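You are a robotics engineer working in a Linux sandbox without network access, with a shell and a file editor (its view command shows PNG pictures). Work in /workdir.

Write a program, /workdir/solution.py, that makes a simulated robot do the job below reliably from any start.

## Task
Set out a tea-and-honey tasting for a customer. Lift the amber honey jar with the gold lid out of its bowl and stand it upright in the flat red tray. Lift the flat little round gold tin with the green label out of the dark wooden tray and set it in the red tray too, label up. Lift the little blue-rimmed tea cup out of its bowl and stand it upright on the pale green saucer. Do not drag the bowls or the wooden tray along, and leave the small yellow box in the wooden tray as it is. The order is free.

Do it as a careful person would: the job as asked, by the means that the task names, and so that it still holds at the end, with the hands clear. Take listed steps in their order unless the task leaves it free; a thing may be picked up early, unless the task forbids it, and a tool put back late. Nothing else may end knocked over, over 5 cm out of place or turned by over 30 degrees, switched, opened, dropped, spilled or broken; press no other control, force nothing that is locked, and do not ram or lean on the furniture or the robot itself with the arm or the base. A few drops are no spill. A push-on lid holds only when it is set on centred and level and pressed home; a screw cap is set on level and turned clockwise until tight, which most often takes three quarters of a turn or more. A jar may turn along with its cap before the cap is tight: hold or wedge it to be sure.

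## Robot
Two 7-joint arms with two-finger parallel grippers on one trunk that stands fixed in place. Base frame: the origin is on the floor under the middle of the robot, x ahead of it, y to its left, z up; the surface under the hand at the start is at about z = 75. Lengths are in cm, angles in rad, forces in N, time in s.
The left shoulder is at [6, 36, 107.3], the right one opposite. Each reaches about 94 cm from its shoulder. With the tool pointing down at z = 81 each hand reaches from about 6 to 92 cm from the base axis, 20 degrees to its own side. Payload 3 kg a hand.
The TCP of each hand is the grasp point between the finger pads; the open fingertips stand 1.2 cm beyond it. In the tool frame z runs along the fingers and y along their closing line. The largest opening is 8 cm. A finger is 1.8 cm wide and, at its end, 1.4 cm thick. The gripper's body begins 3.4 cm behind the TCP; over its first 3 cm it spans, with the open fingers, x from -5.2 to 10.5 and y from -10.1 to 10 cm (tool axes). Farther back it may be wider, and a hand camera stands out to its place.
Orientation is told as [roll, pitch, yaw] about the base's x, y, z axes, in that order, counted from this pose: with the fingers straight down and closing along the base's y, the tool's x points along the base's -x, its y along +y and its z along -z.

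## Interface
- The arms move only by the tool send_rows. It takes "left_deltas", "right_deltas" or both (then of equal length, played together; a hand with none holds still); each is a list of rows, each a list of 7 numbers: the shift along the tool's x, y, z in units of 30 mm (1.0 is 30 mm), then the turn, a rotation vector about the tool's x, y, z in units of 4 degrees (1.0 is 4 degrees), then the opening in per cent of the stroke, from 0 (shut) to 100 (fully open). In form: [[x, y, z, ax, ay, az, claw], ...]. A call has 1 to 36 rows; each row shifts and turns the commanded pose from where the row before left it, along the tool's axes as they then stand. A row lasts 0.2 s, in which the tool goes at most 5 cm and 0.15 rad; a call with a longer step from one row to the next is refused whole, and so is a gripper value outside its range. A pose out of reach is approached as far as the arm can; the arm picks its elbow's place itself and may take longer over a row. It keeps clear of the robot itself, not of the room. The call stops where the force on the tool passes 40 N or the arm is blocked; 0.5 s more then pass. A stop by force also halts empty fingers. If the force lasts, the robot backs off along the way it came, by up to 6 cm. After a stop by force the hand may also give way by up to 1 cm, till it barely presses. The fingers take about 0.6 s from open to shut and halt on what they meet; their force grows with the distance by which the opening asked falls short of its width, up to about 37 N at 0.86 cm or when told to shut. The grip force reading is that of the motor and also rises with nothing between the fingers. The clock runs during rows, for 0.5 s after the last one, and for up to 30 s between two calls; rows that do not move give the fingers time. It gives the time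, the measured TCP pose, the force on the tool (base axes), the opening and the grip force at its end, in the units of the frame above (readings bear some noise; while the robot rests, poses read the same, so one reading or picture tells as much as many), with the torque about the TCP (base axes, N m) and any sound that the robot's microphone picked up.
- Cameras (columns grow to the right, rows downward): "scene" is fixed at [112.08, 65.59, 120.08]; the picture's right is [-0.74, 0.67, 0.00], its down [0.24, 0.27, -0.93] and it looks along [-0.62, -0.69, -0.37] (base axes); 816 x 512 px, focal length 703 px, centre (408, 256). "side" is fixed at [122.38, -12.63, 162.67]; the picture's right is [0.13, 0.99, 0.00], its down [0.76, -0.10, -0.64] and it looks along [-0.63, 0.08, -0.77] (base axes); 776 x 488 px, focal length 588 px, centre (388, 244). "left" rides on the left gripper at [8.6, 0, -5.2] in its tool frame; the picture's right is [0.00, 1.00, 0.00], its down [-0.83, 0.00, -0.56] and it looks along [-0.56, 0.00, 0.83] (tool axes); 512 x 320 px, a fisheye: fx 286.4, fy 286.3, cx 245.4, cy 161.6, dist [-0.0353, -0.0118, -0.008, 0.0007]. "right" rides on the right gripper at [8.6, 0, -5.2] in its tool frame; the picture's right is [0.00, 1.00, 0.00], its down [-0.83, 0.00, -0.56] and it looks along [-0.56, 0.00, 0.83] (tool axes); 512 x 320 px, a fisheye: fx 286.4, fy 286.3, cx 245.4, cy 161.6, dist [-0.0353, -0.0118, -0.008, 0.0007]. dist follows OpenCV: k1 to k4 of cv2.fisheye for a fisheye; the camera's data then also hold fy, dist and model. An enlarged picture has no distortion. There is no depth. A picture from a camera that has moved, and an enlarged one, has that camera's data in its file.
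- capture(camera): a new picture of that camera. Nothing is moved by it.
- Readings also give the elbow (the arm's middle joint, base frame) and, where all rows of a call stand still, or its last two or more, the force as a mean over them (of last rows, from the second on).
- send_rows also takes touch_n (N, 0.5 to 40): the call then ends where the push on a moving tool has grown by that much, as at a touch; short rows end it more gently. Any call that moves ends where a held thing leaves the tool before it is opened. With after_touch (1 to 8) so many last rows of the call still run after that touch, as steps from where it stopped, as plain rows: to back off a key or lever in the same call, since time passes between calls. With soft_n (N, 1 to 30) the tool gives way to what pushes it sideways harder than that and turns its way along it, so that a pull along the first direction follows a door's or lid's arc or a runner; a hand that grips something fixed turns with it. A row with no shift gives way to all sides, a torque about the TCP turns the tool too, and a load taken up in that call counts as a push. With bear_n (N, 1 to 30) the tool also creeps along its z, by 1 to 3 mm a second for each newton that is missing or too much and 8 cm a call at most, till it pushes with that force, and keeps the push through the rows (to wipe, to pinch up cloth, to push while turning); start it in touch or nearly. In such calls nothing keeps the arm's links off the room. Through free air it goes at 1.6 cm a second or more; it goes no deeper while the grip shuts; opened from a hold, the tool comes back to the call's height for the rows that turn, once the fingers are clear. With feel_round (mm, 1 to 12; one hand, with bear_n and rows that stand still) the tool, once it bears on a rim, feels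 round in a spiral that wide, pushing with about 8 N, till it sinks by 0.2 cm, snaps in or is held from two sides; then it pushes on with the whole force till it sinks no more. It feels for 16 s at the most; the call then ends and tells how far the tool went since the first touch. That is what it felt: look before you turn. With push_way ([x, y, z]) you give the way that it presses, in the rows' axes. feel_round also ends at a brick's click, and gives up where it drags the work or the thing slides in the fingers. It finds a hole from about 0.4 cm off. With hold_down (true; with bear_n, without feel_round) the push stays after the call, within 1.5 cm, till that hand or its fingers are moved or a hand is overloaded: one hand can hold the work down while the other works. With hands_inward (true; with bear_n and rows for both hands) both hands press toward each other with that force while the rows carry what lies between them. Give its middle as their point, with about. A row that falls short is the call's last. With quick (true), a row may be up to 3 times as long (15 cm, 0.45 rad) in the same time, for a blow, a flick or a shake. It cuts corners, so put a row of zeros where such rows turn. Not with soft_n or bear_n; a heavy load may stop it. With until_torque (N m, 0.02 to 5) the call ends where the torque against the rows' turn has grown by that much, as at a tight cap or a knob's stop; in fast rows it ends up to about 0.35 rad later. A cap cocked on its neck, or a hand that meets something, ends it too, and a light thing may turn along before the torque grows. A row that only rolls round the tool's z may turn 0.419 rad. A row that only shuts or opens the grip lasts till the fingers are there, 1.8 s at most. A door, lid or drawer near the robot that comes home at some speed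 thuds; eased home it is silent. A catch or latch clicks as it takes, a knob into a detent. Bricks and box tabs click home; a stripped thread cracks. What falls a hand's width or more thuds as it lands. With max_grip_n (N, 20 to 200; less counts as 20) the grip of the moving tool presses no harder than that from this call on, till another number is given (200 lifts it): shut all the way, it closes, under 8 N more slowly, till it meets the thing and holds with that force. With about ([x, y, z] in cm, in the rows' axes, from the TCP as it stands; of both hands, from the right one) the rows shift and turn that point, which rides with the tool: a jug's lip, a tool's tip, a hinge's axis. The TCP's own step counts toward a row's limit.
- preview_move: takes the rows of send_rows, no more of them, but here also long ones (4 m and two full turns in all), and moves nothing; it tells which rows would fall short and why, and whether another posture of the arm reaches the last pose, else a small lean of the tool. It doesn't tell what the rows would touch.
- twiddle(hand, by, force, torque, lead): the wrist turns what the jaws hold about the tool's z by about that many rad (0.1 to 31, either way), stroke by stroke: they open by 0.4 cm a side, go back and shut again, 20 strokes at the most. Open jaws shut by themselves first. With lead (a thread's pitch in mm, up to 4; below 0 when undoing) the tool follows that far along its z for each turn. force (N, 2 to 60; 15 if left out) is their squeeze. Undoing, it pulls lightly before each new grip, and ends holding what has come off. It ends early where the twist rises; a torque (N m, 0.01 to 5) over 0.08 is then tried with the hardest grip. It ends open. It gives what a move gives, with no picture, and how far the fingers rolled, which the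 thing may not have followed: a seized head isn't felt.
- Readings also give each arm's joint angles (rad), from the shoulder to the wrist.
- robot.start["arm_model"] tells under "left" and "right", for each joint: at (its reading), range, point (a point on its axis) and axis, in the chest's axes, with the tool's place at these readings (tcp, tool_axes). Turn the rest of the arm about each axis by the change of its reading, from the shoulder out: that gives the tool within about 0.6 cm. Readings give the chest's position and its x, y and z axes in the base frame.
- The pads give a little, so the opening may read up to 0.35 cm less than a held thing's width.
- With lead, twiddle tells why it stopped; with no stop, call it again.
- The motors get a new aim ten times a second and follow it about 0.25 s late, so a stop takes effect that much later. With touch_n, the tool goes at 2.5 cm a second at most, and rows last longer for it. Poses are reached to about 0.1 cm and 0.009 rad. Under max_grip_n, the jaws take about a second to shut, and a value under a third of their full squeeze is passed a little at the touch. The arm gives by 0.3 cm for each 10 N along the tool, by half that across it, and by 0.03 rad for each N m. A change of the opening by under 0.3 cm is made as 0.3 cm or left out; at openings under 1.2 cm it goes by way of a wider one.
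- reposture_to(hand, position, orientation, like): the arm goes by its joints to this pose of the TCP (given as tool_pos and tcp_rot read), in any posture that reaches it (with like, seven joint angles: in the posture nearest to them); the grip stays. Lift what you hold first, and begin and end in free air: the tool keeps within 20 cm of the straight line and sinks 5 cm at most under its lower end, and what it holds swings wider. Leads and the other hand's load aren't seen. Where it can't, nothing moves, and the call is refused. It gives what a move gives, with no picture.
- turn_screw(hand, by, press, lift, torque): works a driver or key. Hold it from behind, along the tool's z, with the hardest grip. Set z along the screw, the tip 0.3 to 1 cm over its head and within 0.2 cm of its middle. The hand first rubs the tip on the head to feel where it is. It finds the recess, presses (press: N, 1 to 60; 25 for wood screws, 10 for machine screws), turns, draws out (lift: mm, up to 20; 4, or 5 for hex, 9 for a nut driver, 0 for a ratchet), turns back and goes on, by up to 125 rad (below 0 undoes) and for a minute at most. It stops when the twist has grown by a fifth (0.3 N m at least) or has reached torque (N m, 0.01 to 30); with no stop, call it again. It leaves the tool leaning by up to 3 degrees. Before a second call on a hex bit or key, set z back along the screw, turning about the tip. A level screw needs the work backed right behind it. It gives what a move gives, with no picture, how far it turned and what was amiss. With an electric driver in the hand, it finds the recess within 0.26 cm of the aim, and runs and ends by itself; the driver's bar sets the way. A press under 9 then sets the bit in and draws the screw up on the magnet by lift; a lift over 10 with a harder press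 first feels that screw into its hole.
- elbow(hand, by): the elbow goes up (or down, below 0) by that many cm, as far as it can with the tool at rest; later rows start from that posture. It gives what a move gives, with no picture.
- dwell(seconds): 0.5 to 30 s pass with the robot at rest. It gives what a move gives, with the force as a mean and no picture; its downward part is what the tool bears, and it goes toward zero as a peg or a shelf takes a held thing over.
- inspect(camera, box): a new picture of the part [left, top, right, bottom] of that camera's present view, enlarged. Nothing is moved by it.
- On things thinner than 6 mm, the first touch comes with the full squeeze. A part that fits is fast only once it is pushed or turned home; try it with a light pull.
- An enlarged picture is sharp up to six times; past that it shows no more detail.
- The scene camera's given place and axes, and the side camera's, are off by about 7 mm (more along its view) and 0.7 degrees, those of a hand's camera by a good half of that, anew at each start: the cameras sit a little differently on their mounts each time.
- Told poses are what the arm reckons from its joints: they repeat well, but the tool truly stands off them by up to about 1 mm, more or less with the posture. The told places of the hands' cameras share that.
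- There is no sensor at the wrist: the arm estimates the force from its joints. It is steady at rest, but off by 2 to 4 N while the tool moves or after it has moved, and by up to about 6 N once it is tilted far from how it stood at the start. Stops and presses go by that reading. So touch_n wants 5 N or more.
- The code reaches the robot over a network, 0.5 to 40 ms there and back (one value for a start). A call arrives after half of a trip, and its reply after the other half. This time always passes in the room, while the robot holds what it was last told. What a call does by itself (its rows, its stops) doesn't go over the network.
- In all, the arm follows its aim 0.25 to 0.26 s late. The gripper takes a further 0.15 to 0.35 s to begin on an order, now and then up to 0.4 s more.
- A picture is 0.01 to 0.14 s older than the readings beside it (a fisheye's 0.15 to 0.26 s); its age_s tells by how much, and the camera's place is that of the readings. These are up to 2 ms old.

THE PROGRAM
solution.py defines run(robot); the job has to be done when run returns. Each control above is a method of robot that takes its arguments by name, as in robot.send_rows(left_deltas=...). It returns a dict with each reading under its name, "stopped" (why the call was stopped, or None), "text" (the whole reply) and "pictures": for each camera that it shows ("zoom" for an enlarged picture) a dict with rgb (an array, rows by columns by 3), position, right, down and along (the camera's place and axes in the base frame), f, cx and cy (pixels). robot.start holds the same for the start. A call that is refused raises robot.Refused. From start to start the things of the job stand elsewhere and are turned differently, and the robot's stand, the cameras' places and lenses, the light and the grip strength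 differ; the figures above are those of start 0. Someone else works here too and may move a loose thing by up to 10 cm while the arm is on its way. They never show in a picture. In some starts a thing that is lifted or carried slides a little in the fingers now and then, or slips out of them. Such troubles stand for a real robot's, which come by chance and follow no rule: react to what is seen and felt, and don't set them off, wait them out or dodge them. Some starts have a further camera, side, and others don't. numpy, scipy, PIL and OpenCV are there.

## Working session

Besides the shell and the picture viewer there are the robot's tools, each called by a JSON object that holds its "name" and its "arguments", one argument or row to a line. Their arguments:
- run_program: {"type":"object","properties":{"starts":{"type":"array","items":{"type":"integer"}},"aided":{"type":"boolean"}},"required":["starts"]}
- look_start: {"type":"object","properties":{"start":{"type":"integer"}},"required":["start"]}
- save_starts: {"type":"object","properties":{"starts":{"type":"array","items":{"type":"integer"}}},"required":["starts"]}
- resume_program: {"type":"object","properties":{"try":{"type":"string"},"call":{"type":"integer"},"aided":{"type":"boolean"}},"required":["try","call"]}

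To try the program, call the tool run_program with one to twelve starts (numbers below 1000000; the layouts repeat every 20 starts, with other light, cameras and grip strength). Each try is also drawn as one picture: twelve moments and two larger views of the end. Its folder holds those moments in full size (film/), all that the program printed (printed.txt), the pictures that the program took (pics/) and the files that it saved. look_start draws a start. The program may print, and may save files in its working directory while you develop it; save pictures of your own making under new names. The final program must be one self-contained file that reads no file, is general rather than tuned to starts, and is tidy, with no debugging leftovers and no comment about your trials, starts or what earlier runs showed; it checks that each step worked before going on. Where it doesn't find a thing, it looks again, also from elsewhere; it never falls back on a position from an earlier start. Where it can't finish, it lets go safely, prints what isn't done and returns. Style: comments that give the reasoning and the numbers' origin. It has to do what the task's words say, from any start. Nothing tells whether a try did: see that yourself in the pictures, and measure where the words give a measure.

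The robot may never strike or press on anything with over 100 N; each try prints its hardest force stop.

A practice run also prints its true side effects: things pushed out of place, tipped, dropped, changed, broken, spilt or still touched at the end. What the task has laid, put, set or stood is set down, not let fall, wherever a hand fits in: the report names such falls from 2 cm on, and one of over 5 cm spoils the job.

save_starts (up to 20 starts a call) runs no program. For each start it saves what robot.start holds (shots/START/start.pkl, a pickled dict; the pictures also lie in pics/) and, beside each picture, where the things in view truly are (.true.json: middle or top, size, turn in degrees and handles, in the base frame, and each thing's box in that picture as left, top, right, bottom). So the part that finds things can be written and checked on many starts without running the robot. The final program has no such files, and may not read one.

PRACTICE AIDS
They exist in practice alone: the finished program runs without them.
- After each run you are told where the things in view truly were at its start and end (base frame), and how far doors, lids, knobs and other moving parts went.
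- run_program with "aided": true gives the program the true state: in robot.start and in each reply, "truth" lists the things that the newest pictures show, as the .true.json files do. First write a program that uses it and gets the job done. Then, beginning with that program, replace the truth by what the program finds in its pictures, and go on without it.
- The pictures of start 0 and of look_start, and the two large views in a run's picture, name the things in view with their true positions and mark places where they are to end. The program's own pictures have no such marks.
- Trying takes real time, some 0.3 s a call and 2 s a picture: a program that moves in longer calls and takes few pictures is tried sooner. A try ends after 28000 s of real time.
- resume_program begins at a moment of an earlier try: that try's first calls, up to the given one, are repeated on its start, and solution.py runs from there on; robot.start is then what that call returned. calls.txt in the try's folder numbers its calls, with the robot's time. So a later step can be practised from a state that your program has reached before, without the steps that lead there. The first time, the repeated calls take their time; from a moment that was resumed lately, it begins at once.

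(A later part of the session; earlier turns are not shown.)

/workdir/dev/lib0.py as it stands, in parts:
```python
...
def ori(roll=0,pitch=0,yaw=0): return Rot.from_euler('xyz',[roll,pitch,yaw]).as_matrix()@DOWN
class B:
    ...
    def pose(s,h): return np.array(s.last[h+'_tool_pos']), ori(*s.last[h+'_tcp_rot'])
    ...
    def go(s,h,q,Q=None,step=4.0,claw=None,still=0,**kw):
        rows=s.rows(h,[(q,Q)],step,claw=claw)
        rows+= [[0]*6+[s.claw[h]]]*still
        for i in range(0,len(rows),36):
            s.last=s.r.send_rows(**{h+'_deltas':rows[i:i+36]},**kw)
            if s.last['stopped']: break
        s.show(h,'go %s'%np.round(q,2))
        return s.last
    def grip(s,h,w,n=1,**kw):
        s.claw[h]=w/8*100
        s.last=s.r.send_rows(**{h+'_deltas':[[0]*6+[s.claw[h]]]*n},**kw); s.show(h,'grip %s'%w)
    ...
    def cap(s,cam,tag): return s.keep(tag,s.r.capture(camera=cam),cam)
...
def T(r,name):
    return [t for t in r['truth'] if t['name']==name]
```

View /workdir/dev/v1.png

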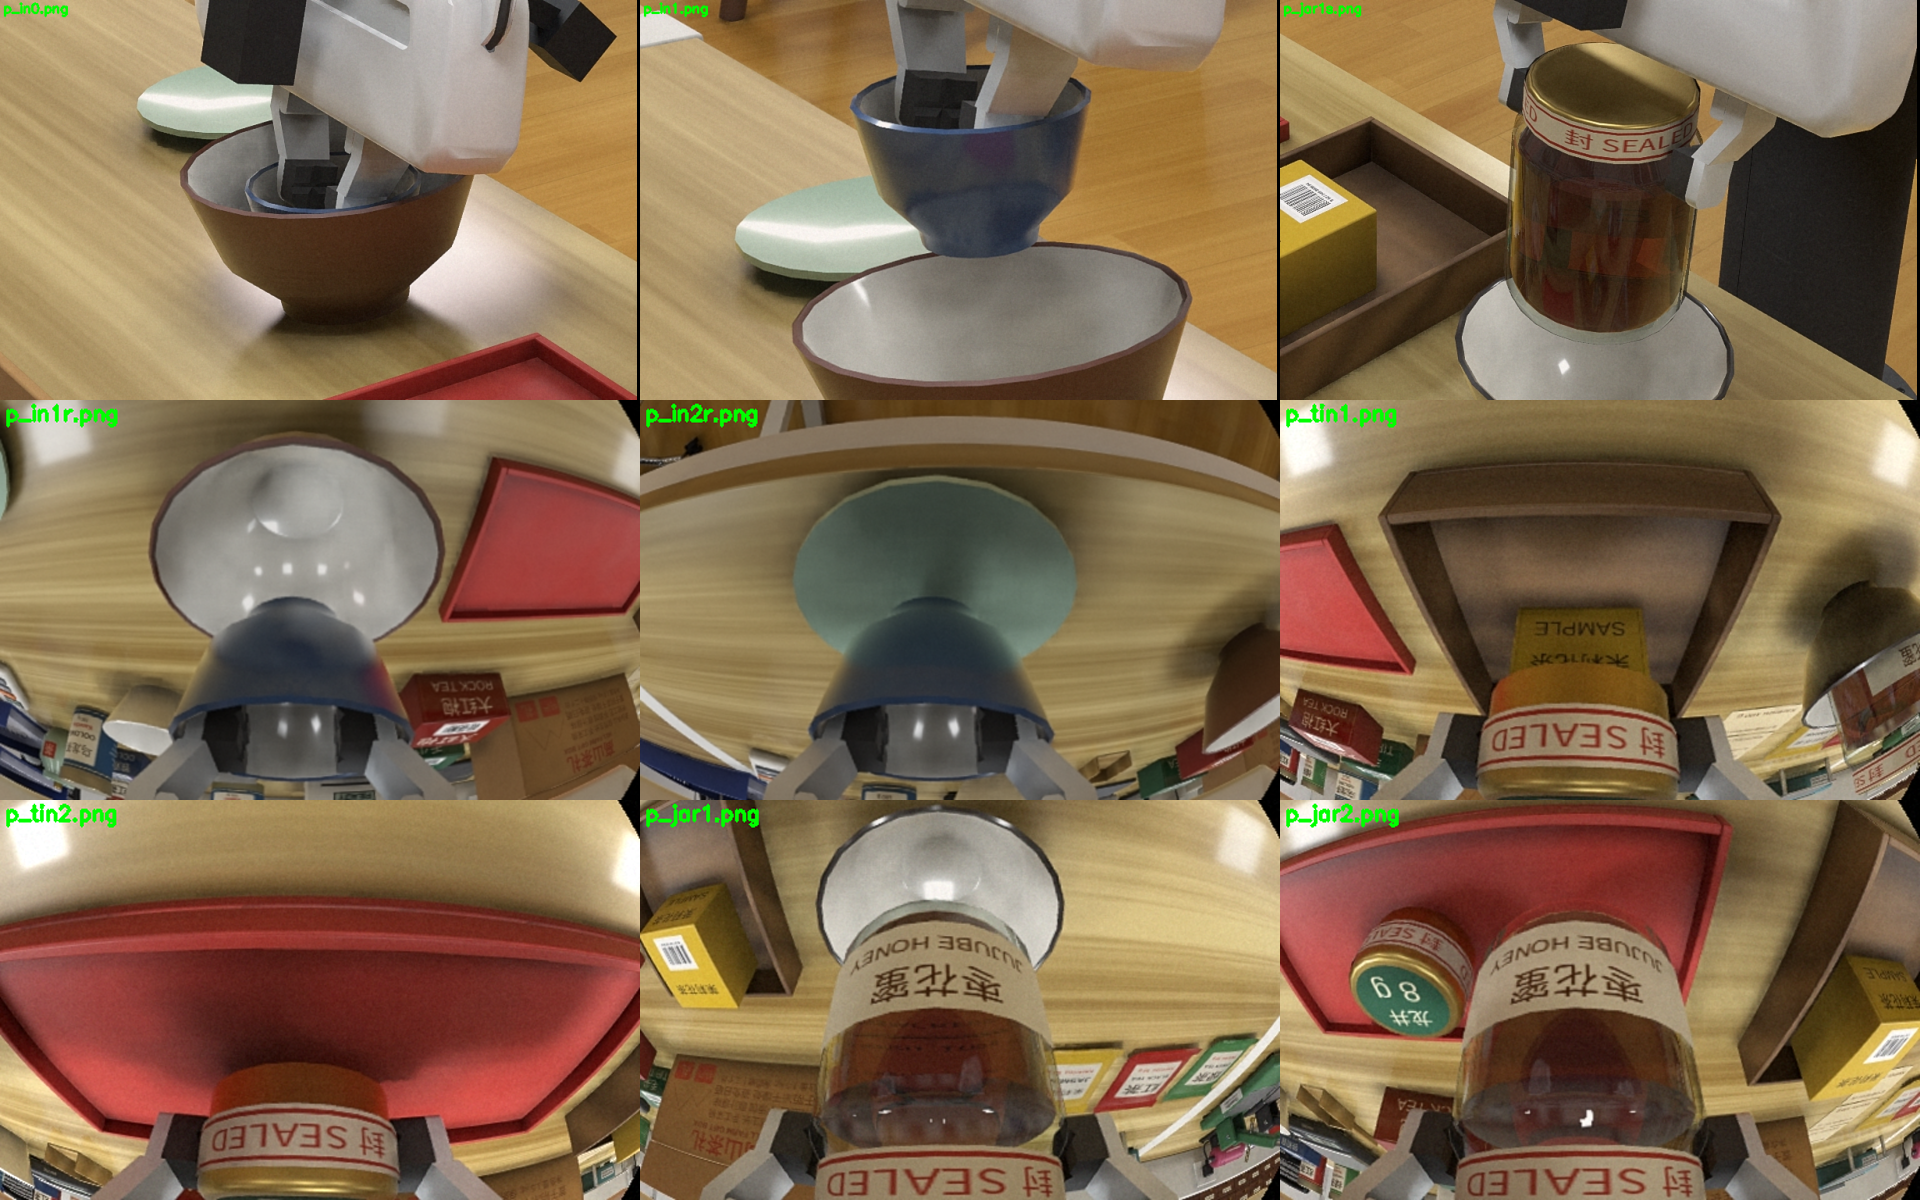

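View /workdir/dev/v2.png

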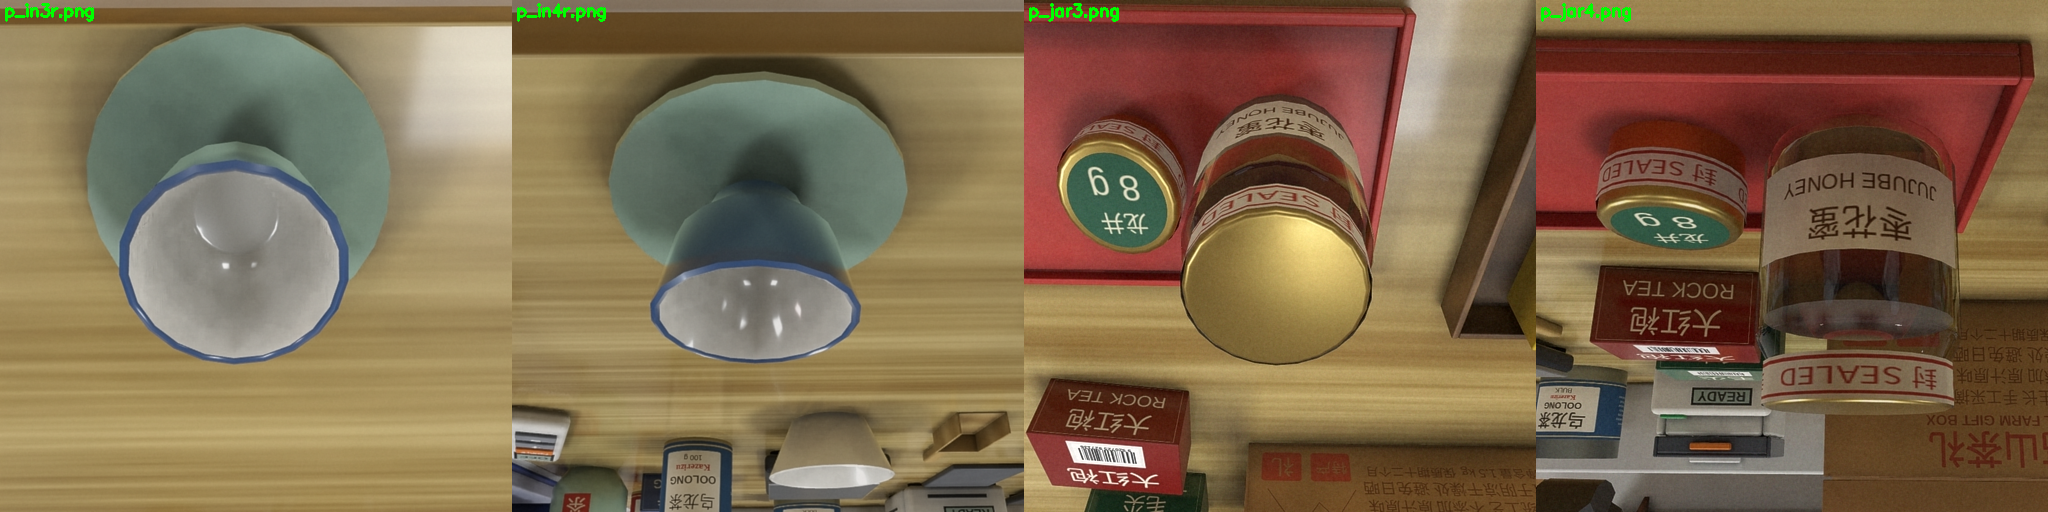

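```bash
cd /workdir; cat > dev/e3.py <<'E'
NAMES=['tea cup','honey jar','sample tea tin','saucer','void card tray','tin tray','tea sample box','tea bowl']
class C(B):
    prev={}
    held=None
    def show(s,h,tag=''):
        l=s.last
        print(tag,h[0],'t',l['time_s'],l[h+'_tool_pos'],'F',l[h+'_force'],'w',l[h+'_width'],'g',l[h+'_grasp_force'],'STOP '+l['stopped'] if l['stopped'] else '', [x for x in l['text'].split('\n') if not x.startswith(('left','right','chest','time','stopped'))] or '')
        for t in l['truth']:
            if t['name'] in NAMES:
                k=t['name']+(str(t['centre'][1]>0) if t['name']=='tea bowl' else '')
                v=np.r_[t['centre'],t['tilt']/10]
                if t['name']==s.held: print('      held',k,np.round(np.array(t['centre'])-l[h+'_tool_pos'],1),'tilt',t['tilt'])
                elif k in s.prev and np.abs(v-s.prev[k]).max()>0.15: print('      MOVED',k,s.prev[k],'->',v,t['yaw'])
                s.prev[k]=v
    def at(s,n): return np.array(T(s.last,n)[0]['centre'])*[1,1,0]
Z=np.array([0,0,1.])
def lean(h,P,tilt,spin=0):
    sh=np.array([6,36 if h=='left' else -36]); a=np.arctan2(P[1]-sh[1],P[0]-sh[0])
    return ori(0,-np.radians(tilt),a)@Rot.from_euler('z',spin,degrees=True).as_matrix(), np.array([np.cos(a),np.sin(a),0])
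def run(robot):
    b=C(robot); b.prev={}; b.show('left')
    Q=ori(0,np.radians(-15),0)
    n='sample tea tin'
    b.go('left',b.at(n)+100*Z,Q); b.go('left',b.at(n)+92*Z,Q); b.go('left',b.at(n)+84*Z,Q,claw=7); b.go('left',b.at(n)+77.0*Z,Q,step=2); b.held=n; b.grip('left',0)
    b.go('left',b.at(n)+81*Z,Q,step=1.5)
    g=lambda: b.at('void card tray')+[0,-3,0]
    b.go('left',b.at(n)+[0,-10,81],Q,step=2)
    b.go('left',g()+81*Z,lean('left',g(),15)[0],step=2); b.go('left',g()+78.5*Z,None,step=1.5)
    b.go('left',g()+76.5*Z,None,step=0.25,touch_n=5); b.grip('left',7); b.held=None; b.go('left',g()+94*Z,None)
    n='honey jar'
    b.go('left',b.at(n)+100*Z,Q,claw=8); b.go('left',b.at(n)+91*Z,Q); b.go('left',b.at(n)+84.0*Z,Q,step=1.5); b.held=n; b.grip('left',0)
    b.go('left',b.at(n)+89.5*Z,Q,step=1.5)
    g=lambda: b.at('void card tray')+[0,5,0]
    b.go('left',b.at(n)+[0,-15,89.5],Q,step=2)
    b.go('left',g()+89.5*Z,lean('left',g(),15)[0],step=2); b.go('left',g()+84.5*Z,None,step=1.5)
    b.go('left',g()+82*Z,None,step=0.25,touch_n=5); b.grip('left',8); b.held=None; b.go('left',g()+95*Z,None); b.go('left',[55,30,100],ori())
    n='tea cup'
    Q,u=lean('right',b.at(n),14,90)
    b.go('right',b.at(n)+94*Z,Q,claw=1.6)
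    P=lambda: b.at(n)+80.0*Z-u*3.3+np.cross(Q[:,2],np.cross(Z,u))*(0.8-0.2)
    print(np.cross(Q[:,2],np.cross(Z,u)))
    b.go('right',P()-5*Q[:,2],Q); b.go('right',P()-2.2*Q[:,2],Q,step=1); b.go('right',P(),Q,step=0.4,touch_n=8); b.held=n
    p=b.pose('right')[0]-np.cross(Q[:,2],np.cross(Z,u))*0.55
    b.go('right',p,Q,claw=0,step=0.3,still=4)
    b.go('right',p+7*Z,Q,step=1.5); b.cap('right','cupheld')
    g=lambda: b.at('saucer')-lean('right',b.at('saucer'),14,90)[1]*3.15
    b.go('right',(g()+p*[1,1,0])/2+87*Z,None,step=2)
    b.go('right',g()+87*Z,lean('right',g(),14,90)[0],step=2); b.go('right',g()+82*Z,None,step=1.5)
    b.go('right',g()+79.5*Z,None,step=0.25,touch_n=5); b.grip('right',1.6); b.held=None; b.go('right',b.pose('right')[0]-10*b.pose('right')[1][:,2],None)
E
cat dev/lib0.py dev/e3.py > solution.py
```

```text
(no output)
```

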